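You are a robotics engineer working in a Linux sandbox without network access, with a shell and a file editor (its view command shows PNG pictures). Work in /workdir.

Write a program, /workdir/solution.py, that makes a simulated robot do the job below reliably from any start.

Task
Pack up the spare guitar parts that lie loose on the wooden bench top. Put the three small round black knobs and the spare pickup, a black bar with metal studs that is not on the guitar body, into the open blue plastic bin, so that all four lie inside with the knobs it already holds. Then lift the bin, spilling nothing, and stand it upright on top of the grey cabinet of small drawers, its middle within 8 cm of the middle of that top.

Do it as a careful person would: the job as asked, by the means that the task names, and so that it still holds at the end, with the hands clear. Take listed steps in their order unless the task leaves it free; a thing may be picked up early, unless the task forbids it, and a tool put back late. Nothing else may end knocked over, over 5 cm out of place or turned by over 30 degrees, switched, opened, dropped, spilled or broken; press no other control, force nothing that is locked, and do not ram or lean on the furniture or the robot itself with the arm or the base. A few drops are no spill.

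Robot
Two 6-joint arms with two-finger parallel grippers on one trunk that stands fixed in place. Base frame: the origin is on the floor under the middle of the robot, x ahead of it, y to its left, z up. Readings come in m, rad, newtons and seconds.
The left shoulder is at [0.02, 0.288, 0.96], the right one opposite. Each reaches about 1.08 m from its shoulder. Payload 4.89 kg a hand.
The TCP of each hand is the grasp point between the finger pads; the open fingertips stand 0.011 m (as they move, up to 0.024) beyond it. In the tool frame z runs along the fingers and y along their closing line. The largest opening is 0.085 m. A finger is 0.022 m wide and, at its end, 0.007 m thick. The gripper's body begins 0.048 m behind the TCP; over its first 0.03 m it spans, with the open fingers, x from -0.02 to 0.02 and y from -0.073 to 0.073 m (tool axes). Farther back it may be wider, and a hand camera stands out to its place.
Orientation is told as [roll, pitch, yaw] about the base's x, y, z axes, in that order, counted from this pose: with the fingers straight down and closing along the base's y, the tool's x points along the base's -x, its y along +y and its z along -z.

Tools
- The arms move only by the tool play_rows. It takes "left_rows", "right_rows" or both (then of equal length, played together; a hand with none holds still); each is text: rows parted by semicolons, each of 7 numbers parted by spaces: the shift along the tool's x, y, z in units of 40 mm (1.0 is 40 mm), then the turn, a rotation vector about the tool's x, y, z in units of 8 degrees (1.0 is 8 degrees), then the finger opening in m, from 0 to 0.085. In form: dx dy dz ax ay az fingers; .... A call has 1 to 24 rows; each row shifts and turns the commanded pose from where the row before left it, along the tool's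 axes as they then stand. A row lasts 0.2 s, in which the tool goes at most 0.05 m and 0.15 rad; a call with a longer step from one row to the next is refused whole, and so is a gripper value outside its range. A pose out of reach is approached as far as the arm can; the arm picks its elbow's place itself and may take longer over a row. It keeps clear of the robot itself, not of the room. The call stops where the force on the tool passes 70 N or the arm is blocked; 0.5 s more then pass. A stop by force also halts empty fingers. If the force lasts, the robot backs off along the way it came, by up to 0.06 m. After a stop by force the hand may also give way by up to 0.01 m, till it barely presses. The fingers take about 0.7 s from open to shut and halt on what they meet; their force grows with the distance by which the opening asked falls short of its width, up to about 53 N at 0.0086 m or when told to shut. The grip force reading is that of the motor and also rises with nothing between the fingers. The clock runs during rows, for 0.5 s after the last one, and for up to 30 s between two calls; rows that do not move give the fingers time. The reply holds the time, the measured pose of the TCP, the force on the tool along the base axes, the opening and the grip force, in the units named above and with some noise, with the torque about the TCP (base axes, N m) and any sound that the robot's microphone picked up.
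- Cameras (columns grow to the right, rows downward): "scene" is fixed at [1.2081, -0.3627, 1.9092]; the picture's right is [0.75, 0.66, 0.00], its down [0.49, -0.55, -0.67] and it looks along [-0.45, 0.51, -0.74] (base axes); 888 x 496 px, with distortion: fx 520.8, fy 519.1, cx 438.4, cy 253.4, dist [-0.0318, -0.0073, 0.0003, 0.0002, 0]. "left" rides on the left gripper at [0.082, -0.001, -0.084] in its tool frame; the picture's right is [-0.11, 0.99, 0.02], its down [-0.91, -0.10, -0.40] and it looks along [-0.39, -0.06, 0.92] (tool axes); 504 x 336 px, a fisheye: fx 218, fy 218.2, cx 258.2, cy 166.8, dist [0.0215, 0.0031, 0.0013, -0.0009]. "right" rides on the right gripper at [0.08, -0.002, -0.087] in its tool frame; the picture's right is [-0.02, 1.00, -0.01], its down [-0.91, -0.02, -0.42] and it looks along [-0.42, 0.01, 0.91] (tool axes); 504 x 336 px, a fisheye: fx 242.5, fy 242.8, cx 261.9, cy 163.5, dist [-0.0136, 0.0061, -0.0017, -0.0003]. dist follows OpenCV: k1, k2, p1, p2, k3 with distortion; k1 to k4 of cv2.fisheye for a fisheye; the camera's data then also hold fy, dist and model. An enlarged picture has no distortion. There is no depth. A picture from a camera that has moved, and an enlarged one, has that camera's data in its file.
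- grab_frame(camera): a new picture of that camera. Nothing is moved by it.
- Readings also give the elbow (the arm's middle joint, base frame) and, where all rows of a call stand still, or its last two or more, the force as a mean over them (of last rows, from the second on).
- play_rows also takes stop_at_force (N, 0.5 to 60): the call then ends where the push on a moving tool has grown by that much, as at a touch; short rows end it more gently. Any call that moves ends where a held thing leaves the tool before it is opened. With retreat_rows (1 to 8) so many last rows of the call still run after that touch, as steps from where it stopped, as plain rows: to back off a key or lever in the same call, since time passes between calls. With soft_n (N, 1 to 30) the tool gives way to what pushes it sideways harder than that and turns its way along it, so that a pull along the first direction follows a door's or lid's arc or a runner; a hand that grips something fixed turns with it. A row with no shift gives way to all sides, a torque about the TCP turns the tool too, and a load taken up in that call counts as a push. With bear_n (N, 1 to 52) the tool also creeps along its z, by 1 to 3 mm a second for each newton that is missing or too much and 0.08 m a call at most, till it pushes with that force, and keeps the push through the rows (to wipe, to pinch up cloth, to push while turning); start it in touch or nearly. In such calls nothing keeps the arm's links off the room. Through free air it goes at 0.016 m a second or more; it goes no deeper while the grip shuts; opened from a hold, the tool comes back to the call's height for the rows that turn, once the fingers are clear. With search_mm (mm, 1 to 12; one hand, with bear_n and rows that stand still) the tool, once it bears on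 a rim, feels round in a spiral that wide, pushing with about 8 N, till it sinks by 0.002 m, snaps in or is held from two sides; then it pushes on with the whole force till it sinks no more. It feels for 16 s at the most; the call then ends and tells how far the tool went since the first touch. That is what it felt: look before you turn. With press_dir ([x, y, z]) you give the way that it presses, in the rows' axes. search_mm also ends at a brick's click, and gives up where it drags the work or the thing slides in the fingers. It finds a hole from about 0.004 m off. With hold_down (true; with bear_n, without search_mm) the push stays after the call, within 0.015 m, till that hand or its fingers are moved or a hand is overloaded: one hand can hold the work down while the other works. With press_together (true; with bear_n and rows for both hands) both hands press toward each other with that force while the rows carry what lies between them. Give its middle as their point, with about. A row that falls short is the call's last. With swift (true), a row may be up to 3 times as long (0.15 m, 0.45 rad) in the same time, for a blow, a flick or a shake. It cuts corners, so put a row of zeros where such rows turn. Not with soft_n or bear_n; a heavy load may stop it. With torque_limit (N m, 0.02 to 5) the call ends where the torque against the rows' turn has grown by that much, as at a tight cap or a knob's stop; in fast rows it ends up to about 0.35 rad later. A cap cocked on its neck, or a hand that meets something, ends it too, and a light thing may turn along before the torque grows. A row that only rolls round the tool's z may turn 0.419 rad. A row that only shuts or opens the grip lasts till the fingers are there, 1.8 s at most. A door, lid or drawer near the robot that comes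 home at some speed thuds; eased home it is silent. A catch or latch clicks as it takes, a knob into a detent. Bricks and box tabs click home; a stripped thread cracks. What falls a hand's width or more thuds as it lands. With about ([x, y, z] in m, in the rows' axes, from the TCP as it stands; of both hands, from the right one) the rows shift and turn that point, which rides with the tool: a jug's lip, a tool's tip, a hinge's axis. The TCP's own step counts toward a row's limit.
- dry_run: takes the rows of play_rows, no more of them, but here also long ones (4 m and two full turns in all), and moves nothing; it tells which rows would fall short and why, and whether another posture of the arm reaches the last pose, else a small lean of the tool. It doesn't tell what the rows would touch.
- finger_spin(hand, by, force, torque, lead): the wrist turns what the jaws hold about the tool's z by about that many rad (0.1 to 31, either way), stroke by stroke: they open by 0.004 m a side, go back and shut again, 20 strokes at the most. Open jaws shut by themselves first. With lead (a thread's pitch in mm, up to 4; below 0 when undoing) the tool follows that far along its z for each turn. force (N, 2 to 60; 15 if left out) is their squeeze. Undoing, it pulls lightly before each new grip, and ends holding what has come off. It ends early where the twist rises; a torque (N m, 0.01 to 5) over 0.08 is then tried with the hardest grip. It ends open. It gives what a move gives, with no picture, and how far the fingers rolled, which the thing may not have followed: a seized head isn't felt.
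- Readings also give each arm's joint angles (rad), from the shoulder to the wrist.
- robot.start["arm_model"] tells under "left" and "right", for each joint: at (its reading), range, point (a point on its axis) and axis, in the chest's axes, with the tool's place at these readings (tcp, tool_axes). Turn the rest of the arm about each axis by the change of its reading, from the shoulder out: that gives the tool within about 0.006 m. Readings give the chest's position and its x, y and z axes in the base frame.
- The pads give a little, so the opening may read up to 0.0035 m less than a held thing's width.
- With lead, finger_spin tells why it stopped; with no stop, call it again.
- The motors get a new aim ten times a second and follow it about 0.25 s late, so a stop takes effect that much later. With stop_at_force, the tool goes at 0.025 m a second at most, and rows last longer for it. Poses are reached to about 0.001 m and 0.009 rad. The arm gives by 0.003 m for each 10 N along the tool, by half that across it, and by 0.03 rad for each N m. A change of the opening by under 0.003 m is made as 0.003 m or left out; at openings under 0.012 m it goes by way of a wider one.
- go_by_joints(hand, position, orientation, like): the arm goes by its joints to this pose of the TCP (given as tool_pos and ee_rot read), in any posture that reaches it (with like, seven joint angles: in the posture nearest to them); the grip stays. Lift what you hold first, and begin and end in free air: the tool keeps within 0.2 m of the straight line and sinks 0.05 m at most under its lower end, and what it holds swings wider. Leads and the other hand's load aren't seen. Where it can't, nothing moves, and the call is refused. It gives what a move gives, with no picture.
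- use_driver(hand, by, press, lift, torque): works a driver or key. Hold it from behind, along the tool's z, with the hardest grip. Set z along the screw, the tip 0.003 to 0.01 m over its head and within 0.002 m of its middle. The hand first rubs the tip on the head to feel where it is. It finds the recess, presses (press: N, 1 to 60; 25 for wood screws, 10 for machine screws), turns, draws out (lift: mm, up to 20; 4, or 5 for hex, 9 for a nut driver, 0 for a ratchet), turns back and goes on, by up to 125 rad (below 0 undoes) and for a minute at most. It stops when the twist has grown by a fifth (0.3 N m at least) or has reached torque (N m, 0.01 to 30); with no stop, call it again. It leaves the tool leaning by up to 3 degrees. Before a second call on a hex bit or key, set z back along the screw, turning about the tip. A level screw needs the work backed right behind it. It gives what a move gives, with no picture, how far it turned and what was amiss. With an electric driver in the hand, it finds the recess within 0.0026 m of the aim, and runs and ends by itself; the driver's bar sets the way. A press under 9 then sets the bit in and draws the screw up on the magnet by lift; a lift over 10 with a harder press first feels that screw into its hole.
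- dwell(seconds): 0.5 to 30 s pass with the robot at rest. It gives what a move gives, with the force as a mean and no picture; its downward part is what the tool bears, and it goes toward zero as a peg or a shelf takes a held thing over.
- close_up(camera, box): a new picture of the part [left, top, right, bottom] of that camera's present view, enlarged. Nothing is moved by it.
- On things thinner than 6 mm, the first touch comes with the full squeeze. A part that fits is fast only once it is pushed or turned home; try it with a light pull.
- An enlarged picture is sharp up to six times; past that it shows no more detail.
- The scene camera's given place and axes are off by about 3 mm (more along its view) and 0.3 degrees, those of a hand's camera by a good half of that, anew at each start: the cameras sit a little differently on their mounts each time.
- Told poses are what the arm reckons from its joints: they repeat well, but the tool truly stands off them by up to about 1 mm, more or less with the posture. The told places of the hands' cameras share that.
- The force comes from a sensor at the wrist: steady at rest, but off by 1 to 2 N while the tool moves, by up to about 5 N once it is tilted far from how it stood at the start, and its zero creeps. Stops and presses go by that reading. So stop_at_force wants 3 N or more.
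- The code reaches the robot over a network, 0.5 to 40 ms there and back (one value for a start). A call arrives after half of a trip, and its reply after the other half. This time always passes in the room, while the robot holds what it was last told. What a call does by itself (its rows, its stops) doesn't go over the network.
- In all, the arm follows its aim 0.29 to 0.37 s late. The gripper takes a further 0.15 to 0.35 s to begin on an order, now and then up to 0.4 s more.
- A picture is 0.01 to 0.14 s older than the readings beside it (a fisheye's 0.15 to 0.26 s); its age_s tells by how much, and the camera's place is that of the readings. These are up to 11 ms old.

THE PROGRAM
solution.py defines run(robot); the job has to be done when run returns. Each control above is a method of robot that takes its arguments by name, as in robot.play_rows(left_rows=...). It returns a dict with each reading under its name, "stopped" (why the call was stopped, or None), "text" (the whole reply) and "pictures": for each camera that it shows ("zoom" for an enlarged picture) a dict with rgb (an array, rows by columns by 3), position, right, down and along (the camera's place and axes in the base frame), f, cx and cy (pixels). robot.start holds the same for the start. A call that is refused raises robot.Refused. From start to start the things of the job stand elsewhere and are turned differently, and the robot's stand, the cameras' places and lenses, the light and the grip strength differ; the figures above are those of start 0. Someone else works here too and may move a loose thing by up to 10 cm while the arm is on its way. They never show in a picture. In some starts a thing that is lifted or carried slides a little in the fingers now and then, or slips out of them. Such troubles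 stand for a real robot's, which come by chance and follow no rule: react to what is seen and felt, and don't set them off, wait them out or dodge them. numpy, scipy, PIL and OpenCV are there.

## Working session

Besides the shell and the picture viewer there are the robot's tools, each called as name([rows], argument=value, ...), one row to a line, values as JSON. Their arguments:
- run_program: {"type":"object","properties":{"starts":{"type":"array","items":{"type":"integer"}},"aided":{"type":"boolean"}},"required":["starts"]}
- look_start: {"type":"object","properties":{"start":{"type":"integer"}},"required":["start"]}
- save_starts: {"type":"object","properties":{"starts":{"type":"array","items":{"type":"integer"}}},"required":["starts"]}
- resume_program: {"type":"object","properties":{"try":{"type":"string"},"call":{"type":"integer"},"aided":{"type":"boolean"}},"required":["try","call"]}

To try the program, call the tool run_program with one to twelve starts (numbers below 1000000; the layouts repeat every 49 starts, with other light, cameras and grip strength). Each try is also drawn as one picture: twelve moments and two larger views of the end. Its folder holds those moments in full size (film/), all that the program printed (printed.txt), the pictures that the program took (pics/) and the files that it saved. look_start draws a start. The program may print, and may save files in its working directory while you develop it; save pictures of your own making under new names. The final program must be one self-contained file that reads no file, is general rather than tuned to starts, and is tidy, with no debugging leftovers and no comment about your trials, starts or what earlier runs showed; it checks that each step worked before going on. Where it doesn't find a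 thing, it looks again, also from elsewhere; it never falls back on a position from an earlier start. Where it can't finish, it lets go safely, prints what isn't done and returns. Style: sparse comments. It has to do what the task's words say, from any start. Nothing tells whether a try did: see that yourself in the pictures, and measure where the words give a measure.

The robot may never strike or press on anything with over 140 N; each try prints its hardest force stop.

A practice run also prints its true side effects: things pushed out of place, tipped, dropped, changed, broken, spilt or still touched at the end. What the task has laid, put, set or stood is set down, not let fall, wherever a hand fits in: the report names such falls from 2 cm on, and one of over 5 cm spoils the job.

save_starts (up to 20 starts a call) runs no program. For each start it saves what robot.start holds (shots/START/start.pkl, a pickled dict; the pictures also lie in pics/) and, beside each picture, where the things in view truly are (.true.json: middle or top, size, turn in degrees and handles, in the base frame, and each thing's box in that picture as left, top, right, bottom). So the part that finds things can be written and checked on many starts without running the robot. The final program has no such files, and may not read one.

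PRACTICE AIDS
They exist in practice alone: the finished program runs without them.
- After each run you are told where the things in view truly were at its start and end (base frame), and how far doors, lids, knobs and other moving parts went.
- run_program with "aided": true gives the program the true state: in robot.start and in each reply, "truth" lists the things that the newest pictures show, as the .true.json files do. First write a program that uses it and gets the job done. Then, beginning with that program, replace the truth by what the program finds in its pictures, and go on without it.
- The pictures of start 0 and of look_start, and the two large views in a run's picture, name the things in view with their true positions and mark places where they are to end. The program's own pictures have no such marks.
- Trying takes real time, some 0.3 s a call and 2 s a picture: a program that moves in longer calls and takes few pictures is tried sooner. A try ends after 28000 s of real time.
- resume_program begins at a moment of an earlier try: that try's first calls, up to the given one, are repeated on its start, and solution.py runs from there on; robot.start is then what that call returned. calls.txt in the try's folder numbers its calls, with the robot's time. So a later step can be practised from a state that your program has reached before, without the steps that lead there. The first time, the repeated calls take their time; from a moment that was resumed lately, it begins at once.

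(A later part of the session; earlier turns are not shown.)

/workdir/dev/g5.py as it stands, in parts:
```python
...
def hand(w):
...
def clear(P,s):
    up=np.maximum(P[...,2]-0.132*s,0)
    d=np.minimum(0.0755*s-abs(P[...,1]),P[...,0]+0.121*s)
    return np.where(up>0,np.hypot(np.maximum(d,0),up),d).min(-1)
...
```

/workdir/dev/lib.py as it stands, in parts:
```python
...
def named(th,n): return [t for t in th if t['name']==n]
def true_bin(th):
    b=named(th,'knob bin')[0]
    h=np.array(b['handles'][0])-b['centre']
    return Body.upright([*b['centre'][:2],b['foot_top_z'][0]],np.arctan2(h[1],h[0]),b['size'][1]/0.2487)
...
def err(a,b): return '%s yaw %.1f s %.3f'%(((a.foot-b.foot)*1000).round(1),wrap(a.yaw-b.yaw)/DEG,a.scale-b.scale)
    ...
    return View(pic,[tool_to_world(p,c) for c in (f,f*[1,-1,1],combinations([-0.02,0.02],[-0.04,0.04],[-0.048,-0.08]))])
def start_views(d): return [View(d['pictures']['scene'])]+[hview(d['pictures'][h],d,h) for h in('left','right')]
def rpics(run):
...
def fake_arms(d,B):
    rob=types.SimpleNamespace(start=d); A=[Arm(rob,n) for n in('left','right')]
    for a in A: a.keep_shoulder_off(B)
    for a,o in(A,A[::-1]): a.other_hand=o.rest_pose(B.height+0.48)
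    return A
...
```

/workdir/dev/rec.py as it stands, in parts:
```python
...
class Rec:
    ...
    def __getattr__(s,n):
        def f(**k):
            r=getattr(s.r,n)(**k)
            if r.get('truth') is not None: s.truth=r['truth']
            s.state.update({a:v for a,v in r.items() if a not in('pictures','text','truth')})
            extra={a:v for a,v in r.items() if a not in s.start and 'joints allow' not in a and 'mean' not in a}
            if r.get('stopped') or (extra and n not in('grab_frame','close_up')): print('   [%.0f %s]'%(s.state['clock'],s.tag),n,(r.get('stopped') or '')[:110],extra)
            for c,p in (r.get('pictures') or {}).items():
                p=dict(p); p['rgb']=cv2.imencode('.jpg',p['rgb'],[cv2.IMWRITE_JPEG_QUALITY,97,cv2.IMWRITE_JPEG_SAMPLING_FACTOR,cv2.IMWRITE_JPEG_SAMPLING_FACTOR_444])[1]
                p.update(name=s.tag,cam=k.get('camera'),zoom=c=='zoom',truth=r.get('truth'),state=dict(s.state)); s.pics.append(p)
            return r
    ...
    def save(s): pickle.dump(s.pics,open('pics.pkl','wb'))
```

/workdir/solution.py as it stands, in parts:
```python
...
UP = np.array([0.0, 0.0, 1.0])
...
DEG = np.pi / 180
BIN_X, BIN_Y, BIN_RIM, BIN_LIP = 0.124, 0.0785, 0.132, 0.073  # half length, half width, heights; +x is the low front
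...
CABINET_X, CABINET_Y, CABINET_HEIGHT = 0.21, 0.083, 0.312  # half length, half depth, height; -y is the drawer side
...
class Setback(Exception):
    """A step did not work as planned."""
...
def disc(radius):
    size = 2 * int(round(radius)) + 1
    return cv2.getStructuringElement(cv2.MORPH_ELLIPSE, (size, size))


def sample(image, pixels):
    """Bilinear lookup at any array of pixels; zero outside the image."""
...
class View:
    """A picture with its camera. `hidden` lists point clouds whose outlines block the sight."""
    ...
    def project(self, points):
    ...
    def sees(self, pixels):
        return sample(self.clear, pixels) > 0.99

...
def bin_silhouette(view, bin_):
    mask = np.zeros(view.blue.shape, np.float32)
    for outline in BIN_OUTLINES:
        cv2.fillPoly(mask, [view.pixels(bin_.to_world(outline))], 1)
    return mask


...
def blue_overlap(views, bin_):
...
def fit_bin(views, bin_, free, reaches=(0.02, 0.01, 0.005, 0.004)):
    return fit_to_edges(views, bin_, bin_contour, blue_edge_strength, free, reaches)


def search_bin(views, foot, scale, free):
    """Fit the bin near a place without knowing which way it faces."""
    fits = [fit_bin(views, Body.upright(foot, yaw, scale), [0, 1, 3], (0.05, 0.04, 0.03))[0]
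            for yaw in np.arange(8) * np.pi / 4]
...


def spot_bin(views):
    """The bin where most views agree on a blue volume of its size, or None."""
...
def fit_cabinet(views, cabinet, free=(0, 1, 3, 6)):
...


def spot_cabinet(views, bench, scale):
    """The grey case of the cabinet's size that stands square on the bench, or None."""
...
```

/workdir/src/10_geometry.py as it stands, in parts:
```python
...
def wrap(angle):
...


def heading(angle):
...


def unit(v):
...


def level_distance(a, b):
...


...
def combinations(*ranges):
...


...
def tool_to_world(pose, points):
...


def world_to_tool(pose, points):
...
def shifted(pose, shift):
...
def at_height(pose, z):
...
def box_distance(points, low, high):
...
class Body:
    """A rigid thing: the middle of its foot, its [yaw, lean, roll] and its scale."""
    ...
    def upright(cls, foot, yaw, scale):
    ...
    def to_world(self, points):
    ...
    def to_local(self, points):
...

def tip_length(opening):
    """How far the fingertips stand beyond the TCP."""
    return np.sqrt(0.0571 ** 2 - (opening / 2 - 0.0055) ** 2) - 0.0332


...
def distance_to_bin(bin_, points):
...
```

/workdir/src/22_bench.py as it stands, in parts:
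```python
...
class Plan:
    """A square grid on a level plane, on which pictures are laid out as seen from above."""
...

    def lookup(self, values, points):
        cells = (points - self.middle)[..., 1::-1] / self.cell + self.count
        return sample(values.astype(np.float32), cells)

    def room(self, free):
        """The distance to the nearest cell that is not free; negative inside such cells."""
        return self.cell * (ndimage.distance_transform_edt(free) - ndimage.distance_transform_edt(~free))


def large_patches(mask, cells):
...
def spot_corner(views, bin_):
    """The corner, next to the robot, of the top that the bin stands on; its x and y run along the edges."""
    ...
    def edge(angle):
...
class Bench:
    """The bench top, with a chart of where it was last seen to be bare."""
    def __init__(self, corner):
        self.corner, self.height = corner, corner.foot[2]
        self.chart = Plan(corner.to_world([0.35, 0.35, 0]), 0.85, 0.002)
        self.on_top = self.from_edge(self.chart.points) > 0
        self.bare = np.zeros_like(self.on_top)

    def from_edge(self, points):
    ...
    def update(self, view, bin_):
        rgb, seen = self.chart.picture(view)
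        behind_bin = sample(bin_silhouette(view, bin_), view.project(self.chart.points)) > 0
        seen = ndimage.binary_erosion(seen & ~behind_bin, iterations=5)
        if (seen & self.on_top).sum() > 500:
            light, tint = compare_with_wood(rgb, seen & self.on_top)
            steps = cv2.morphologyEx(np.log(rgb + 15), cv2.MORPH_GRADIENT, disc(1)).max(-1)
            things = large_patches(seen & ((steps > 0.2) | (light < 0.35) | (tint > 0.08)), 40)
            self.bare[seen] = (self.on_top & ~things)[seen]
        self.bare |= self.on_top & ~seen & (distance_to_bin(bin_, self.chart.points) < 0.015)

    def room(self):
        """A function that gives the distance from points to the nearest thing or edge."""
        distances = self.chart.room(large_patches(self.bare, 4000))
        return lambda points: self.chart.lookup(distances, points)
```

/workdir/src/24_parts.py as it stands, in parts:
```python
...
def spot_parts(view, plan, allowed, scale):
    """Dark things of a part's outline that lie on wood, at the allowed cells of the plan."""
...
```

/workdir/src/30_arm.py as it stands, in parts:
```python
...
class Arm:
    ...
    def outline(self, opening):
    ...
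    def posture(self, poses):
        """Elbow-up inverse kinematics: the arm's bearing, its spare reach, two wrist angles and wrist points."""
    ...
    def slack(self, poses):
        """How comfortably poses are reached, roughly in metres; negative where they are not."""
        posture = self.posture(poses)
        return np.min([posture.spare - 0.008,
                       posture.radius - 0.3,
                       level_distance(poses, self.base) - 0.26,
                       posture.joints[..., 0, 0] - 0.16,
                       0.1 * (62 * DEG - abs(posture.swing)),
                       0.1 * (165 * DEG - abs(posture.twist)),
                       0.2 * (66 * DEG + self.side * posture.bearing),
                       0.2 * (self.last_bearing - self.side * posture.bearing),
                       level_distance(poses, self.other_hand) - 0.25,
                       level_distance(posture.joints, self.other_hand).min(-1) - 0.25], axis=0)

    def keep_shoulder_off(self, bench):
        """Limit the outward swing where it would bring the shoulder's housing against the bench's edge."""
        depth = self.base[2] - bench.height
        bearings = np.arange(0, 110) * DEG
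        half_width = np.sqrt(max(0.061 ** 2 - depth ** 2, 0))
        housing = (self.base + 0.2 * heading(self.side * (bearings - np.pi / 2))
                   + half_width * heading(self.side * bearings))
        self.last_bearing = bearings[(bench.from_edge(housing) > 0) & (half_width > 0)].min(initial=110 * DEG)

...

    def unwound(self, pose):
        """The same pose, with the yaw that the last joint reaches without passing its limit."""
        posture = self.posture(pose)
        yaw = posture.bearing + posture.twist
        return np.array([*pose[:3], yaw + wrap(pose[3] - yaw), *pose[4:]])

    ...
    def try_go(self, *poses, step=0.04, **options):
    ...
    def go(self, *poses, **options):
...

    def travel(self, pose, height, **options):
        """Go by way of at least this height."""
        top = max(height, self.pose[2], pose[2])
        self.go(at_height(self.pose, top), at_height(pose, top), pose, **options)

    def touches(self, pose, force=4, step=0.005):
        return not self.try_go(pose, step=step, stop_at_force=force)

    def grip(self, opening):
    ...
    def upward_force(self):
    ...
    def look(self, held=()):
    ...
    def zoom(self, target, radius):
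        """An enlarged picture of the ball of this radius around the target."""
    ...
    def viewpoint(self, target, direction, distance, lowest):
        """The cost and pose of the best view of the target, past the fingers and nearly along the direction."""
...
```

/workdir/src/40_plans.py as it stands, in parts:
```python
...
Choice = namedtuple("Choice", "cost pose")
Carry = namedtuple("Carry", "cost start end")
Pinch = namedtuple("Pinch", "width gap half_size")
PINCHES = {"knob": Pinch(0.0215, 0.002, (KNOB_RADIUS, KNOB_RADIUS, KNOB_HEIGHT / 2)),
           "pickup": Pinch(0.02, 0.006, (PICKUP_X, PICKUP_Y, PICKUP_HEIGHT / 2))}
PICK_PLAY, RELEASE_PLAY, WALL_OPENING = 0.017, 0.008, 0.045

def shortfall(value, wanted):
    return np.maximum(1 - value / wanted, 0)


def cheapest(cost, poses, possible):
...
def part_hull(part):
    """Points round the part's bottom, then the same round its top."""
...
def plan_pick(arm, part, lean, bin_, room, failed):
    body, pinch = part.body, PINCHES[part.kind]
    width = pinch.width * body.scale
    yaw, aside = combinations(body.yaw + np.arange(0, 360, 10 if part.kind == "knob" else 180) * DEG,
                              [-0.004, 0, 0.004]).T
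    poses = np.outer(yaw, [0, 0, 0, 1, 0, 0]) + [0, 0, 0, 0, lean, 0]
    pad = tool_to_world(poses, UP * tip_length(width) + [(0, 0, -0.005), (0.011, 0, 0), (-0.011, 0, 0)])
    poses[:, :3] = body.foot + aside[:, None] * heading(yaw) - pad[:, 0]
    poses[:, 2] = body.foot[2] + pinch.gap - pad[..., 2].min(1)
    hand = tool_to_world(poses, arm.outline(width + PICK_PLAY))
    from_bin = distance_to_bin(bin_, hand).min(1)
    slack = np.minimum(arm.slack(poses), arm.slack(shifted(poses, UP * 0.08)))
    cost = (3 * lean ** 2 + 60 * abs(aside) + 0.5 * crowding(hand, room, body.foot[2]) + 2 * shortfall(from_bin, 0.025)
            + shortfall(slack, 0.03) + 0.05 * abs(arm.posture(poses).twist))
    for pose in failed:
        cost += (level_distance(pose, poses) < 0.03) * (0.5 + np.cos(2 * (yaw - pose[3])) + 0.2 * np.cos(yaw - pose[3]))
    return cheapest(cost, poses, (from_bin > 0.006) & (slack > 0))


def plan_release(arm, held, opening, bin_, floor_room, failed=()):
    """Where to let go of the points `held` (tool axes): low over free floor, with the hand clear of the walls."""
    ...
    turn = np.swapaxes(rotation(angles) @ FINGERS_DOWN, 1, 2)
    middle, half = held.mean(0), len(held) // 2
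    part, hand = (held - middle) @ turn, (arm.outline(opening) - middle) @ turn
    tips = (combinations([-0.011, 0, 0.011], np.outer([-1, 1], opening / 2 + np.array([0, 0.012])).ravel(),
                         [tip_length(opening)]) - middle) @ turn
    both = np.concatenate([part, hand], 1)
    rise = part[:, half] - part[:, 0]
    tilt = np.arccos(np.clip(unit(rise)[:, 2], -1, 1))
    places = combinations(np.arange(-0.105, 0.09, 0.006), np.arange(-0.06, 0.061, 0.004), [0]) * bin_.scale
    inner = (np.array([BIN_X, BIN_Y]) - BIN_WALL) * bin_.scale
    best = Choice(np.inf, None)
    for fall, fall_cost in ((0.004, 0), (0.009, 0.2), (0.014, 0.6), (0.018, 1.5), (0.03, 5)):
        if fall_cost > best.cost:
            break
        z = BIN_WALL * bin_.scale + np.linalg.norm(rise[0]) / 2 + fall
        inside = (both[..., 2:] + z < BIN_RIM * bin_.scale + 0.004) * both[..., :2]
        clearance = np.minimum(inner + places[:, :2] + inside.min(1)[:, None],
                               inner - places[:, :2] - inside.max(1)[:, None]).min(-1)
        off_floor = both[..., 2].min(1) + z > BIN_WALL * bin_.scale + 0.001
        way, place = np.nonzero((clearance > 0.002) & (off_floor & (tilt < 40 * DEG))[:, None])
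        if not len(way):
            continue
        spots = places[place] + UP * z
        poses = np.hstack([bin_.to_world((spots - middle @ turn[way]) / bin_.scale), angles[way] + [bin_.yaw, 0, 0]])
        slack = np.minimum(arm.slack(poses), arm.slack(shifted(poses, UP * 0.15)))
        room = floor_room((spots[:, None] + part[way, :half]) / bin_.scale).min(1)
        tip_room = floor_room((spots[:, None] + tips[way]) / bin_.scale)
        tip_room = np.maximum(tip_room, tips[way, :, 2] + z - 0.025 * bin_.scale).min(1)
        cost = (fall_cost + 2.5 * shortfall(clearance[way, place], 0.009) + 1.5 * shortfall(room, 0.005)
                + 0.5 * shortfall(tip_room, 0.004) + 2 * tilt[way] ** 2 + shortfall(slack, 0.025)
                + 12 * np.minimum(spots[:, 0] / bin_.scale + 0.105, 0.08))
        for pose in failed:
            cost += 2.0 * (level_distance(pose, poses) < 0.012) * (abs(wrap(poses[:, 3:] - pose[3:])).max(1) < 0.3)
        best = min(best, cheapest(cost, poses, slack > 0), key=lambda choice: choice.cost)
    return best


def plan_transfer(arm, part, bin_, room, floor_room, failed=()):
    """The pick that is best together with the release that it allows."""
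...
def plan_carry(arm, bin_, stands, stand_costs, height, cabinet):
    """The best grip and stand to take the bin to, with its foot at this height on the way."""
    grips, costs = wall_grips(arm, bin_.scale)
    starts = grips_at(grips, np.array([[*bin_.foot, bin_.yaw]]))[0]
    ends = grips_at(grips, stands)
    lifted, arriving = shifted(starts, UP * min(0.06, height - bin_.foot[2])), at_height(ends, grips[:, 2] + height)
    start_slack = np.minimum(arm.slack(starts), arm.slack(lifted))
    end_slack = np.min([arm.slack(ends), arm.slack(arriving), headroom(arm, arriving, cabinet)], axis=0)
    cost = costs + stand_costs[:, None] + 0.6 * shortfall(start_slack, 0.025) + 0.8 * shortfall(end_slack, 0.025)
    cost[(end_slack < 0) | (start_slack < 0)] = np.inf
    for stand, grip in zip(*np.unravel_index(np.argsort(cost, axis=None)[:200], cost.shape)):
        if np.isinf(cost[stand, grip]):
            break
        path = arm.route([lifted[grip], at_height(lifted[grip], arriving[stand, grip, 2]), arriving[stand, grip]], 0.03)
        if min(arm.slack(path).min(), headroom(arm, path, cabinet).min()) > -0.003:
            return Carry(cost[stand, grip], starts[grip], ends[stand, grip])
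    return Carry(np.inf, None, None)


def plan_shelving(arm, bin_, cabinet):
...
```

```bash
cd /workdir && python - <<'EOF'
p='src/30_arm.py'; s=open(p).read()
s=s.replace('''        return np.min([posture.spare - 0.008,
                       posture.radius - 0.3,
                       level_distance(poses, self.base) - 0.26,
''','''        hand = tool_to_world(poses, np.array([0 * self.lens, self.lens]))
        to_other = np.concatenate([hand, posture.joints], -2) - self.other_hand[:3]
        to_other[..., 2] = np.minimum(to_other[..., 2], 0)
        return np.min([posture.spare - 0.008,
                       0.4 * (posture.radius - 0.225),
                       level_distance(hand, self.base).min(-1) - 0.2,
''').replace('''                       level_distance(poses, self.other_hand) - 0.25,
                       level_distance(posture.joints, self.other_hand).min(-1) - 0.25], axis=0)''','''                       np.linalg.norm(to_other, axis=-1).min(-1) - 0.22], axis=0)''')
i=s.index('    def keep_shoulder_off'); j=s.index('    def unwound')
s=s[:i]+'''    def keep_shoulder_off(self, bench, margin):
        """Limit the outward swing where it would bring the shoulder's housing against the bench's edge."""
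        depth = max(self.base[2] - bench.height - margin, 0)
        half_width = np.sqrt(max(0.06 ** 2 - depth ** 2, 0))
        bearings = np.arange(0, 110) * DEG
        housing = (self.base + (0.197 + margin) * heading(self.side * (bearings - np.pi / 2))
                   + half_width * heading(self.side * bearings))
        self.last_bearing = bearings[(bench.from_edge(housing) > 0) & (half_width > 0)].min(initial=110 * DEG)

    @property
    def rest_pose(self):
        direction = self.side * min(25 * DEG, self.last_bearing - 27 * DEG)
        return np.array([*(self.base + 0.35 * heading(direction) + 0.5 * UP), direction, 0, 0])

'''+s[j:]
i=s.index('    def travel'); j=s.index('    def touches')
s=s[:i]+'''    def hanging(self, pose):
        """How far the hand reaches below the TCP."""
        return pose[2] - tool_to_world(pose, self.outline(0.02))[:, 2].min()

    def travel(self, pose, height):
        """Go by a way on which the whole hand keeps above this height."""
        top = max(height + max(self.hanging(self.pose), self.hanging(pose)), self.pose[2], pose[2])
        self.go(at_height(self.pose, top), at_height(pose, top), pose)

'''+s[j:]
s=s.replace('''    def touches(self, pose, force=4, step=0.005):
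        return not self.try_go(pose, step=step, stop_at_force=force)
''','''    def feel_down(self, pose, force=4):
        """Go down until something is touched; returns the height that was left."""
        self.try_go(pose, step=0.005, stop_at_force=force)
        return self.pose[2] - pose[2]
''')
open(p,'w').write(s)

p='src/22_bench.py'; s=open(p).read()
s=s.replace('''        self.bare = np.zeros_like(self.on_top)
''','''        self.bare, self.charted = np.zeros_like(self.on_top), np.zeros_like(self.on_top)
''').replace('''            self.bare[seen] = (self.on_top & ~things)[seen]
''','''            self.bare[seen] = (self.on_top & ~things)[seen]
            self.charted |= seen
''')
i=s.index('    def room(self):\n        """A function')
s=s[:i]+'''    def clear(self, points):
        for point in points:
            self.bare |= self.on_top & (level_distance(self.chart.points, point) < 0.016)

    def room(self):
        return self.chart.room(large_patches(self.bare, 4000))

    def room_among_known_things(self):
        return self.chart.room(self.bare | ~self.charted | ~self.on_top)


'''
s=s.replace('''        """The distance to the nearest cell that is not free; negative inside such cells."""
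        return self.cell * (ndimage.distance_transform_edt(free) - ndimage.distance_transform_edt(~free))
''','''        """A function for the distance from points to the nearest cell that is not free; negative inside those."""
        distances = self.cell * (ndimage.distance_transform_edt(free) - ndimage.distance_transform_edt(~free))
        distances = distances.astype(np.float32)
        return lambda points: sample(distances, (points - self.middle)[..., 1::-1] / self.cell + self.count)
''')
i=s.index('    def lookup'); j=s.index('    def room(self, free)'); s=s[:i]+s[j:]
open(p,'w').write(s)

p='src/40_plans.py'; s=open(p).read()
s=s.replace("UP * 0.08))","UP * 0.16))").replace("UP * 0.15))","UP * 0.16))")
s=s.replace('''np.arange(-0.06, 0.061, 0.004), [0]) * bin_.scale
''','''np.arange(-0.056, 0.057, 0.004), [0])
    places = places[np.argsort(shortfall(floor_room(places), 0.012) + places[:, 0])[:330]] * bin_.scale
''')
s=s.replace('''        slack = np.minimum(arm.slack(poses), arm.slack(shifted(poses, UP * 0.16)))
        room = floor''','''        room = floor''').replace(''' + 2 * tilt[way] ** 2 + shortfall(slack, 0.025)
''',''' + 2 * tilt[way] ** 2
''').replace('''        best = min(best, cheapest(cost, poses, slack > 0), key=lambda choice: choice.cost)
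''','''        order = np.lexsort([cost, way])
        few = order[np.arange(len(way)) - np.searchsorted(way, way[order]) < 12]
        slack = np.minimum(arm.slack(poses[few]), arm.slack(shifted(poses[few], UP * 0.16)))
        best = min(best, cheapest(cost[few] + shortfall(slack, 0.025), poses[few], slack > 0), key=by_cost)
''').replace("key=lambda choice: choice.cost","key=by_cost").replace('''def shortfall(''','''def by_cost(choice):
    return choice.cost


def shortfall(''')
s=s.replace('"cost start end"','"cost arm start end"').replace("Carry(cost[stand, grip], starts","Carry(cost[stand, grip], arm, starts").replace("Carry(np.inf, None, None)","Carry(np.inf, arm, None, None)")
open(p,'w').write(s)

p='src/24_parts.py'; s=open(p).read()
s+='''BIN_FLOOR = Plan([0, 0, 0.012], 0.13, 0.001)


def bin_contents(view, bin_):
    """The cells of BIN_FLOOR on which something lies."""
    pixels = view.project(bin_.to_world(BIN_FLOOR.points))
    inside = (abs(BIN_FLOOR.points[..., :2]) < [BIN_X - 0.006, BIN_Y - 0.006]).all(-1) & view.sees(pixels)
    blueness, blue = sample(view.blueness, pixels), sample(view.rgb[..., 2], pixels)
    around = cv2.medianBlur(blue.astype(np.uint8), 61)
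    odd = inside & ((blueness < 0.65 * np.median(blueness[inside])) | (blue < 0.6 * around))
    return large_patches(ndimage.binary_fill_holes(ndimage.binary_closing(odd, disc(2))), 40)


'''
open(p,'w').write(s)
EOF
cat > src/50_job.py <<'EOF'
# ---------------------------------------------------------------- the job

class Job:
    SURE = 1.55  # the score from which a dark thing counts as one of the parts

    def __init__(self, robot):
        self.robot = robot
        self.arms = [Arm(robot, "left"), Arm(robot, "right")]
        self.arm = self.arms[0]
        self.bin = self.bench = self.cabinet = self.contents = None
        self.missing = {"knob": 3, "pickup": 1}
        self.leads, self.dismissed, self.failed_picks = [], [], []
        self.surveys = 0
        self.taken_from = None  # the pose and opening with which the held thing can be put back
        self.unconfirmed = None  # the kind of part that left the bench and was not yet seen in the bin
        self.room_before_loss = None
        self.shelved = False

    # ---- moving and looking

    @property
    def safe_height(self):
        return self.bin.foot[2] + BIN_RIM * self.bin.scale + 0.035

    def use(self, arm):
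        self.arm = arm
        for other in self.arms:
            if other is not arm and np.linalg.norm(other.pose[:3] - other.rest_pose[:3]) > 0.02:
                other.travel(other.rest_pose, self.safe_height)

    def scene(self):
        return View(self.robot.grab_frame(camera="scene")["pictures"]["scene"])

    def look_at(self, target, distance, radius, direction=-UP):
        options = [(*arm.viewpoint(target, direction, distance, self.safe_height + 0.04), arm) for arm in self.arms]
        cost, pose, arm = min(options, key=lambda option: option[0] + 0.15 * (option[2] is not self.arm))
        if np.isinf(cost):
            raise Setback("no camera can be brought to a place that has to be seen")
        self.use(arm)
        arm.opening = 0.085
        arm.travel(pose, self.safe_height + 0.03)
        return arm.zoom(target, radius)

    def lay_out(self, corner, margin):
        self.bench = Bench(corner)
        for arm, other in zip(self.arms, self.arms[::-1]):
            arm.keep_shoulder_off(self.bench, margin)
            other.other_hand = arm.rest_pose

    def overviews(self):
        """Pictures from all three cameras, first as the hands stand and then from other places."""
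        yield [self.scene()] + [arm.look() for arm in self.arms]
        for turn, lean in ((0, 20), (40, 25), (-40, 25)):
            for arm in self.arms:
                arm.travel(np.array([0.5, arm.side * 0.22, arm.base[2] + 0.42, turn * DEG, lean * DEG, 0]), 0)
            yield [self.scene()] + [arm.look() for arm in self.arms]

    # ---- getting to know the place

    def find_bench(self):
        for views in self.overviews():
            bin_ = spot_bin(views)
            corner = bin_ and spot_corner(views, bin_)
            if corner:
                break
        else:
            raise Setback("the blue bin was not found on a bench")
        self.bin = bin_
        self.lay_out(corner, 0.025)
        self.bench.update(self.look_at(corner.to_world([0.25, 0.18, 0]), 0.4, 0.28), bin_)
        bin_.foot[2] = self.feel_bench()
        self.bin = fit_bin(views, bin_, [0, 1, 3, 6], (0.03, 0.02, 0.01))[0]
        self.lay_out(spot_corner(views, self.bin) or replace(corner, foot=at_height(corner.foot, bin_.foot[2])), 0.003)
        self.measure_bin([0, 1, 3, 6])

    def feel_bench(self):
        arm, spots = self.arm, self.bench.chart.points[::8, ::8].reshape(-1, 3)
        poses = np.hstack([spots + UP * tip_length(0.02), np.zeros_like(spots)])
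        merit = np.min([self.bench.room()(spots), 0.4 * distance_to_bin(self.bin, spots) - 0.02,
                        2 * arm.slack(poses)], axis=0)
        if merit.max() < 0.025:
            raise Setback("no bare spot was seen on the bench")
        pose = poses[merit.argmax()]
        arm.opening = 0.02
        arm.travel(shifted(pose, UP * 0.06), self.safe_height)
        if arm.feel_down(shifted(pose, -UP * 0.08)) < 0.002:
            raise Setback("the bench top was not felt")
        height = arm.pose[2] - tip_length(arm.width)
        arm.go(shifted(pose, UP * 0.16))
        return height

    def find_cabinet(self):
        views = []
        ahead = self.bench.corner.yaw
        for arm, sign in zip(self.arms, (1, -1)):
            self.use(arm)
            for swing, turn in ((-25, 35), (20, 10), (0, 60), (0, -20)):
                place = arm.base + 0.45 * heading(ahead + (40 + sign * swing) * DEG)
                direction = unit(heading(ahead + (45 + sign * turn) * DEG) - 0.7 * UP)
                target = at_height(place, self.bench.height + 0.5) + 0.5 * direction
                cost, pose = arm.viewpoint(target, direction, 0.5, self.bench.height + 0.42)
                if np.isinf(cost):
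                    continue
                arm.opening = 0.085
                arm.travel(pose, self.safe_height)
                views.append(arm.look())
                cabinet = len(views) > 1 and spot_cabinet(views[-2:], self.bench, self.bin.scale)
                if cabinet:
                    close = arm.zoom(cabinet.to_world(UP * CABINET_HEIGHT / 2), 0.33)
                    cabinet, share = fit_cabinet(views[-2:] + [close, self.scene()], cabinet)
                    if share > 0.6:
                        self.cabinet = cabinet
                        return
        raise Setback("the drawer cabinet was not found")

    def refit_bin(self, views, free=(0, 1, 3)):
        """Update the bin's place from these pictures; returns by how much it was off."""
        bin_, share = fit_bin(views, self.bin, list(free), (0.015, 0.008, 0.004, 0.004))
        if share < 0.4 or blue_overlap(views, bin_) < 0.7:
            bin_ = search_bin(views + [self.scene()], self.bin.foot, self.bin.scale, [0, 1, 3])[0]
            bin_, share = fit_bin(views, bin_, list(free))
            if share < 0.3 or blue_overlap(views, bin_) < 0.6:
                raise Setback("the bin is not where it was last seen")
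        corners = combinations([-BIN_X, BIN_X], [-BIN_Y, BIN_Y], [0])
        change = level_distance(bin_.to_world(corners), self.bin.to_world(corners)).max()
        self.bin = bin_
        return change

    def measure_bin(self, free=(0, 1, 3)):
        """Look into the bin from above; returns the floor area that is newly covered."""
        for _ in range(4):
            view = self.look_at(self.bin.to_world([-0.01, 0, BIN_RIM]), 0.28, 0.19)
            try:
                if self.refit_bin([view], free) < 0.03:
                    break
            except Setback:
                found = next(filter(None, map(spot_bin, self.overviews())), None)
                if found:
                    self.bin = Body.upright(at_height(found.foot, self.bench.height), found.yaw, self.bin.scale)
        else:
            raise Setback("the bin was not seen standing on the bench")
        self.bench.update(view, self.bin)
        before, self.contents = self.contents, bin_contents(view, self.bin)
        if before is None:
            return 0.0
        return large_patches(self.contents & ~ndimage.binary_dilation(before, disc(4)), 100).sum() * BIN_FLOOR.cell ** 2

    # ---- finding the parts

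    def parts_in(self, view, middle, radius):
        plan = Plan(at_height(middle, self.bench.height), radius, 0.002)
        allowed = (self.bench.from_edge(plan.points) > -0.01) & (distance_to_bin(self.bin, plan.points) > 0)
        allowed &= sample(bin_silhouette(view, self.bin), view.project(plan.points)) < 0.5
        parts = spot_parts(view, plan, allowed, self.bin.scale)
        if self.room_before_loss:
            # A fallen part may hide its markings, but it lies where nothing was before.
            parts = [part._replace(score=part.score + 0.65 * (self.room_before_loss(part.body.foot) > 0.01))
                     for part in parts]
        return parts

    def scan(self, middle, distance, radius, direction=-UP):
        view = self.look_at(middle, distance, radius, direction)
        self.bench.update(view, self.bin)
        parts = self.parts_in(view, middle, radius * 1.1)
        self.leads += parts
        return parts

    def survey(self):
        steps = np.arange((0.15, 0.06, 0.24)[self.surveys % 3], 1.2, 0.28)
        spots = self.bench.corner.to_world(combinations(steps, steps, [0]))
        in_reach = np.min([level_distance(spots, arm.base) for arm in self.arms], axis=0) < 0.9
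        from_cabinet = box_distance(self.cabinet.to_local(spots), (-CABINET_X, -CABINET_Y, -1), (CABINET_X, 1, 1))
        self.surveys += 1
        self.leads, self.dismissed = [], []
        for spot in sorted(spots[in_reach & (from_cabinet > 0.25)], key=lambda spot: -spot[1]):
            self.scan(spot, 0.44, 0.27)

    def follow_leads(self, kind):
        """Look closely at the likeliest places until a part of this kind is certain."""
        for _ in range(6):
            leads = [lead for lead in self.leads if lead.kind == kind and lead.score > 0.8
                     and all(level_distance(lead.body.foot, place) > 0.015 for place in self.dismissed)]
            if not leads:
                break
            place = max(leads, key=lambda lead: lead.score).body.foot
            self.leads = [lead for lead in self.leads if level_distance(lead.body.foot, place) > 0.025]
            for direction in (-UP, 0.25 * unit(place * [1, 1, 0]) - UP):
                near = [part for part in self.scan(place, 0.3, 0.13, direction)
                        if part.kind == kind and level_distance(part.body.foot, place) < 0.04]
                best = max(near, key=lambda part: part.score, default=None)
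                if best is None:
                    break
                if best.score > self.SURE:
                    return best
            else:
                self.dismissed += [part.body.foot for part in near]
        return None

    def find_part(self, kind):
        for _ in range(3):
            part = self.follow_leads(kind)
            if part:
                return part
            self.survey()
        raise Setback(f"no loose {kind} was found")

    # ---- packing the parts

    def transfer_for(self, part, bin_, room):
        floor_room = BIN_FLOOR.room(~self.contents)
        plans = [(plan_transfer(arm, part, bin_, room, floor_room, self.failed_picks), arm) for arm in self.arms]
        return min(plans, key=lambda plan: plan[0].cost + 0.2 * (plan[1] is not self.arm))

    def pack(self, kind):
        part = self.find_part(kind)
        room = self.bench.room()
        choice, arm = self.transfer_for(part, self.bin, room)
        wanted = min(choice.cost - 1.5, 5)
        if choice.cost > 4.5 and self.shift_bin(lambda bin_: self.transfer_for(part, bin_, room)[0].cost < wanted):
            return
        if choice.pose is None:
            raise Setback(f"a {kind} lies where no hand can take it to the bin")
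        self.use(arm)
        self.pick(part, choice.pose)
        self.put_in_bin(kind, world_to_tool(choice.pose, part_hull(part)))

    def holds(self, kind):
        return 0.6 < self.arm.width / (PINCHES[kind].width * self.bin.scale) < 1.25

    def pick(self, part, pose):
        arm, place = self.arm, part.body.foot
        above = at_height(pose, self.safe_height + arm.hanging(pose))
        arm.opening = 0.085
        arm.travel(above, self.safe_height)
        if distance_to_bin(self.bin, place) < 0.2 and self.refit_bin([arm.look(), self.scene()]) > 0.015:
            raise Setback("the bin has moved")
        seen = self.parts_in(arm.zoom(place, 0.09), place, 0.06)
        if not any(other.kind == part.kind and level_distance(other.body.foot, place) < 0.007 for other in seen):
            raise Setback(f"the {part.kind} has moved")
        opening = arm.opening = PINCHES[part.kind].width * part.body.scale + PICK_PLAY
        arm.go(shifted(pose, UP * 0.06), step=0.02)
        self.failed_picks.append(pose)
        if arm.feel_down(pose) > 0.004:
            raise Setback(f"the fingers met something on the way down to the {part.kind}")
        self.taken_from = pose, opening
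        arm.grip(0)
        if not self.holds(part.kind):
            raise Setback(f"the {part.kind} was not gripped")
        self.failed_picks.pop()
        self.unconfirmed = part.kind
        self.leads = [lead for lead in self.leads if level_distance(lead.body.foot, place) > 0.025]
        self.bench.clear(part_hull(part))
        arm.go(above, step=0.03)

    def put_in_bin(self, kind, held):
        arm, failed = self.arm, []
        opening = PINCHES[kind].width * self.bin.scale + RELEASE_PLAY
        floor_room = BIN_FLOOR.room(~self.contents)
        for _ in range(6):
            pose, planned_for = plan_release(arm, held, opening, self.bin, floor_room, failed).pose, self.bin
            if pose is None:
                break
            height = self.safe_height + arm.hanging(pose)
            arm.travel(at_height(pose, height), self.safe_height)
            if self.refit_bin([arm.look([held])]) > 0.012:
                continue
            pose = carried_along(pose, planned_for, self.bin)
            arm.go(at_height(pose, height - 0.015))
            arm.feel_down(pose, force=3)
            if not self.holds(kind):
                raise Setback(f"the {kind} slipped out of the fingers")
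            if arm.pose[2] - pose[2] < 0.006:
                arm.grip(opening)
                self.taken_from = None
                arm.go(at_height(pose, height), step=0.015)
                return
            failed.append(pose)
            arm.go(at_height(pose, height), step=0.015)
        raise Setback(f"the {kind} could not be lowered into the bin")

    def confirm(self):
        """Count the part that left the bench if the bin has gained it."""
        gained = self.measure_bin()
        kind, self.unconfirmed = self.unconfirmed, None
        x, y, _ = PINCHES[kind].half_size
        if gained < 1.1 * x * y:
            self.room_before_loss = self.bench.room_among_known_things()
            raise Setback(f"the {kind} has not arrived in the bin")
        self.missing[kind] -= 1

    # ---- moving the bin

    def carry_bin(self, carry, height):
        """Take the bin by its rim, carry it with its foot at this height and set it down by touch."""
        _, arm, start, end = carry
        planned_for = self.bin
        self.use(arm)
        arm.opening = WALL_OPENING
        arm.travel(shifted(start, UP * 0.06), self.safe_height)
        if self.refit_bin([arm.look(), self.scene()]) > 0.012:
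            raise Setback("the bin has moved")
        self.bin = planned_for
        if arm.feel_down(start) > 0.005:
            raise Setback("the fingers met something on the way down to the bin's rim")
        unloaded = arm.upward_force()
        self.taken_from = start, WALL_OPENING
        if not 0.0005 < arm.grip(0) < 0.009:
            raise Setback("the bin's wall was not gripped")
        rise = height - self.bin.foot[2]
        arm.go(shifted(start, UP * min(rise, 0.06)), step=0.012)
        if unloaded - arm.upward_force() < 1:
            raise Setback("the bin did not come up with the hand")
        arriving = at_height(end, start[2] + rise)
        arm.go(at_height(start, arriving[2]), arriving, step=0.025)
        arm.feel_down(shifted(end, -UP * 0.02), force=6)
        self.bin = moved_with(self.bin, start, end)
        arm.grip(WALL_OPENING)
        self.taken_from = None
        arm.go(shifted(end, UP * 0.04), step=0.015)
        arm.go(shifted(end, UP * 0.075 - 0.12 * heading(end[3]) * np.sin(end[4])), step=0.02)

    def shift_bin(self, is_better):
        """Move the bin to the nearest clear place on the bench that passes the test, if there is one."""
        return False

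    def shelve_bin(self):
        self.measure_bin()
        carry = min((plan_shelving(arm, self.bin, self.cabinet) for arm in self.arms), key=by_cost)
        if carry.start is None:
            raise Setback("no grip takes the bin to the cabinet")
        self.carry_bin(carry, self.cabinet.to_world(UP * CABINET_HEIGHT)[2] + 0.04)
        self.shelved = True

    # ---- the whole

    def let_go(self):
        """Put back whatever is held and raise the hand."""
        arm = self.arm
        if self.taken_from:
            (pose, opening), self.taken_from = self.taken_from, None
            if arm.width > 0.001 and np.linalg.norm(arm.pose[:3] - pose[:3]) > 0.01:
                arm.travel(shifted(pose, UP * 0.05), self.safe_height)
                arm.feel_down(pose)
            arm.grip(opening)
        if self.bin:
            arm.try_go(at_height(arm.pose, max(arm.pose[2], self.safe_height + arm.hanging(arm.pose))), step=0.02)

    def next_step(self):
        if self.contents is None:
            self.find_bench()
        elif self.cabinet is None:
            self.find_cabinet()
        elif self.unconfirmed:
            self.confirm()
        elif any(self.missing.values()):
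            self.pack("knob" if self.missing["knob"] else "pickup")
        else:
            self.shelve_bin()

    def work(self):
        setbacks = 0
        while not self.shelved and setbacks < 6:
            try:
                self.next_step()
            except (Setback, self.robot.Refused) as setback:
                setbacks += 1
                print(f"Setback: {setback}.")
                self.let_go()


def run(robot):
    Job(robot).work()
EOF
python - <<'EOF'
p='/workdir/src/10_geometry.py'; s=open(p).read()
s=s.replace('''def tip_length(''','''def carried_along(pose, before, after):
    """The pose that stands to the upright body `after` as this one does to `before`."""
    return np.array([*after.to_world(before.to_local(pose[:3])), pose[3] + after.yaw - before.yaw, *pose[4:]])


def moved_with(body, start, end):
    """The upright body after the hand has taken it from one pose to another of the same lean."""
    foot = tool_to_world(end, world_to_tool(start, body.foot[None]))[0]
    return Body.upright(foot, body.yaw + end[3] - start[3], body.scale)


def tip_length(''')
open(p,'w').write(s)
EOF
sed -i 's/keep_shoulder_off(B)/keep_shoulder_off(B,0.003)/; s/o.rest_pose(B.height+0.48)/o.rest_pose/' dev/lib.py
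cat > dev/trace.py <<'EOF'
LOG=[]
def log(*a): LOG.append(' '.join(str(x) for x in a))
def fmt(x):
    if isinstance(x,Body): return 'B(%s y%.1f s%.3f)'%(x.foot.round(4),wrap(x.yaw)/DEG,x.scale)+(' t%s'%(x.angles[1:]/DEG).round(1) if x.angles[1:].any() else '')
    if isinstance(x,np.ndarray): return ('%s%s'%(x[:3].round(4),(wrap(x[3:])/DEG).round(0))) if x.shape==(6,) else str(x.round(3)) if x.size<5 else '.'
    if isinstance(x,(float,np.floating)): return '%.5g'%x
    if isinstance(x,(tuple,list)): return '('+' '.join(fmt(y) for y in x[:8])+')'
    if isinstance(x,Arm): return x.name
    return str(x) if isinstance(x,(str,int,bool,np.bool_,type(None))) else '.'
def traced(owner,name,rec,args=True):
    f=owner[name] if isinstance(owner,dict) else getattr(owner,name)
    def g(*a,**k):
        old=rec.tag; rec.tag=old+'/'+name; t=time.process_time()
        try: r=f(*a,**k)
        except Exception as e: log('%5.0f p%d'%(rec.state['clock'],len(rec.pics)),rec.tag,'!!',e); raise
        else: log('%5.0f p%d'%(rec.state['clock'],len(rec.pics)),rec.tag,fmt(a) if args else '','->',fmt(r),'cpu %.1f'%(time.process_time()-t) if time.process_time()-t>2 else ''); return r
        finally: rec.tag=old
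    if isinstance(owner,dict): owner[name]=g
    else: setattr(owner,name,g)
def run(robot):
    rec=Rec(robot)
    for n in vars(Job).copy():
        if callable(getattr(Job,n)) and n not in('__init__','work','next_step','use','scene','look_at','overviews','holds','parts_in','lay_out','find_part','follow_leads'): traced(Job,n,rec)
    for n in('feel_down','grip','upward_force'): traced(Arm,n,rec)
    for n in('plan_shelving','fit_cabinet'): traced(globals(),n,rec,False)
    job=Job(rec); f=Job.refit_bin
    def refit(s,views,*a):
        r=f(s,views,*a); log('        bin',fmt(s.bin),'overlap %.2f share %.2f'%(blue_overlap(views,s.bin),fit_bin(views,s.bin,[0,1,3],(0.004,))[1]),err(s.bin,true_bin(rec.truth)) if rec.truth and named(rec.truth,'knob bin') else ''); return r
    Job.refit_bin=refit
    try: job.work()
    finally: rec.save(); open('log.txt','w').write('\n'.join(LOG)+'\n')
EOF
sed -i "s/print('   \[%.0f %s\]'%(s.state\['clock'\],s.tag),n,(r.get('stopped') or '')\[:110\],extra)/log('   [%.0f]'%s.state['clock'],n,(r.get('stopped') or '')[:100],{a:v for a,v in extra.items() if not a.startswith('stop')})/" dev/rec.py
cat > build.sh <<'EOF'
#!/bin/sh
cd /workdir
if [ "$1" = final ]; then cat src/*.py > solution.py; else cat src/*.py dev/rec.py dev/trace.py $1 > solution.py; fi
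python -c "import ast;ast.parse(open('solution.py').read())" && wc -l solution.py
EOF
chmod +x build.sh; ./build.sh
```

```text
1434 solution.py
```

run_program(starts=[0,7], aided=true)

```text
start 0: the program ran to its end; ended at 343 s after 225 calls; force stops 0; side effects: none; picture: runs/010_start0/film.png
truly, at the start (base frame, m): control knob middle [0.504, 0.131, 0.838], turned -131.0 degrees; knob bin middle [0.687, -0.197, 0.892], turned 146.0 degrees; control knob middle [0.281, 0.133, 0.838], turned 166.0 degrees; control knob middle [0.506, -0.1, 0.838], turned 62.0 degrees; spare pickup middle [0.46, 0.029, 0.839], turned 74.0 degrees; parts cabinet top top [1.024, 0.577, 1.123], turned -46.0 degrees
truly, at the end (base frame, m): control knob middle [1.082, 0.552, 1.135], turned -115.0 degrees; knob bin middle [1.022, 0.577, 1.184], turned -106.0 degrees; control knob middle [1.074, 0.522, 1.135], turned -98.0 degrees; control knob middle [1.101, 0.579, 1.135], turned -111.0 degrees; spare pickup middle [1.066, 0.581, 1.136], turned -118.0 degrees; barrel knob middle [0.937, 0.566, 1.133], turned -12.0 degrees; skirted knob middle [0.95, 0.594, 1.134], turned -59.0 degrees; dome knob middle [0.982, 0.555, 1.136], turned 129.0 degrees; barrel knob middle [0.999, 0.583, 1.133], turned 82.0 degrees; dome knob middle [0.969, 0.635, 1.136], turned -106.0 degrees; skirted knob middle [1.029, 0.537, 1.134], turned -90.0 degrees; skirted knob middle [1.006, 0.619, 1.134], turned 36.0 degrees; dome knob middle [1.037, 0.574, 1.136], turned -135.0 degrees; barrel knob middle [1.042, 0.607, 1.133], turned 176.0 degrees; top second parts cabinet drawer middle [0.988, 0.607, 1.072], slid to 0.0 (shut 0.0, open 0.122); sanding block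 middle [1.122, 0.495, 1.43], turned -47.0 degrees
truly, parts that move: E tuning key turns from 0 (shut) to 360 (open) degrees: -0 at the start, -0 to -0 on the way, -0 at the end; A tuning key turns from 0 (shut) to 360 (open) degrees: -0 at the start, -0 to -0 on the way, -0 at the end; D tuning key turns from 0 (shut) to 360 (open) degrees: -0 at the start, -0 to -0 on the way, -0 at the end; G tuning key turns from 0 (shut) to 360 (open) degrees: -0 at the start, -0 to -0 on the way, -0 at the end; winder crank turns from 0 (shut) to 360 (open) degrees: 0 at the start, 0 to 0 on the way, 0 at the end; winder bobbin turns from 0 (shut) to 360 (open) degrees: 0 at the start, 0 to 0 on the way, 0 at the end; top left parts cabinet drawer slides from 0 (shut) to 122 (open) mm: 0 at the start, 0 to 0 on the way, 0 at the end; top third parts cabinet drawer slides from 0 (shut) to 122 (open) mm: 0 at the start, 0 to 0 on the way, 0 at the end
Setback: the right arm did not arrive (out of reach).

start 7: the program ran to its end; ended at 466 s after 360 calls; force stops 0; side effects: none; picture: runs/010_start7/film.png
truly, at the start (base frame, m): control knob middle [0.327, 0.054, 0.895], turned -140.0 degrees; knob bin middle [0.605, -0.175, 0.952], turned -64.0 degrees; control knob middle [0.256, 0.194, 0.895], turned 117.0 degrees; control knob middle [0.407, -0.066, 0.895], turned 169.0 degrees; spare pickup middle [0.546, 0.055, 0.896], turned 40.0 degrees; parts cabinet top top [0.989, 0.622, 1.201], turned -47.0 degrees
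truly, at the end (base frame, m): control knob middle [0.672, -0.142, 0.899], turned -174.0 degrees; knob bin middle [0.605, -0.175, 0.952], turned -64.0 degrees; control knob middle [0.256, 0.194, 0.895], turned 117.0 degrees; control knob middle [0.692, -0.161, 0.899], turned -61.0 degrees; spare pickup middle [0.546, 0.055, 0.896], turned 40.0 degrees; parts cabinet top top [0.989, 0.622, 1.201], turned -47.0 degrees; cap middle [0.314, 0.702, 1.138], turned -69.0 degrees; G tuning key middle [0.482, 0.393, 0.899], turned to -0.0 degrees (shut 0.0, open 360.0); D tuning key middle [0.514, 0.358, 0.899], turned to -0.0 degrees (shut 0.0, open 360.0); A tuning key middle [0.546, 0.324, 0.899], turned to -0.0 degrees (shut 0.0, open 360.0); E tuning key middle [0.579, 0.29, 0.899], turned to -0.0 degrees (shut 0.0, open 360.0); bottle of fretboard oil middle [0.314, 0.702, 1.073], turned -69.0 degrees
truly, parts that move: E tuning key turns from 0 (shut) to 360 (open) degrees: -0 at the start, -0 to -0 on the way, -0 at the end; A tuning key turns from 0 (shut) to 360 (open) degrees: -0 at the start, -0 to -0 on the way, -0 at the end; D tuning key turns from 0 (shut) to 360 (open) degrees: -0 at the start, -0 to -0 on the way, -0 at the end; G tuning key turns from 0 (shut) to 360 (open) degrees: -0 at the start, -0 to -0 on the way, -0 at the end; winder crank turns from 0 (shut) to 360 (open) degrees: 0 at the start, 0 to 0 on the way, 0 at the end; winder bobbin turns from 0 (shut) to 360 (open) degrees: 0 at the start, 0 to 0 on the way, 0 at the end; top left parts cabinet drawer slides from 0 (shut) to 131 (open) mm: 0 at the start, 0 to 0 on the way, 0 at the end; top second parts cabinet drawer slides from 0 (shut) to 131 (open) mm: 0 at the start, 0 to 0 on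 the way, 0 at the end
Setback: the right arm did not arrive (out of reach).
Setback: no camera can be brought to a place that has to be seen.
Setback: the right arm did not arrive (out of reach).
Setback: the right arm did not arrive (out of reach).
Setback: the right arm did not arrive (out of reach).
Setback: the right arm did not arrive (out of reach).
```

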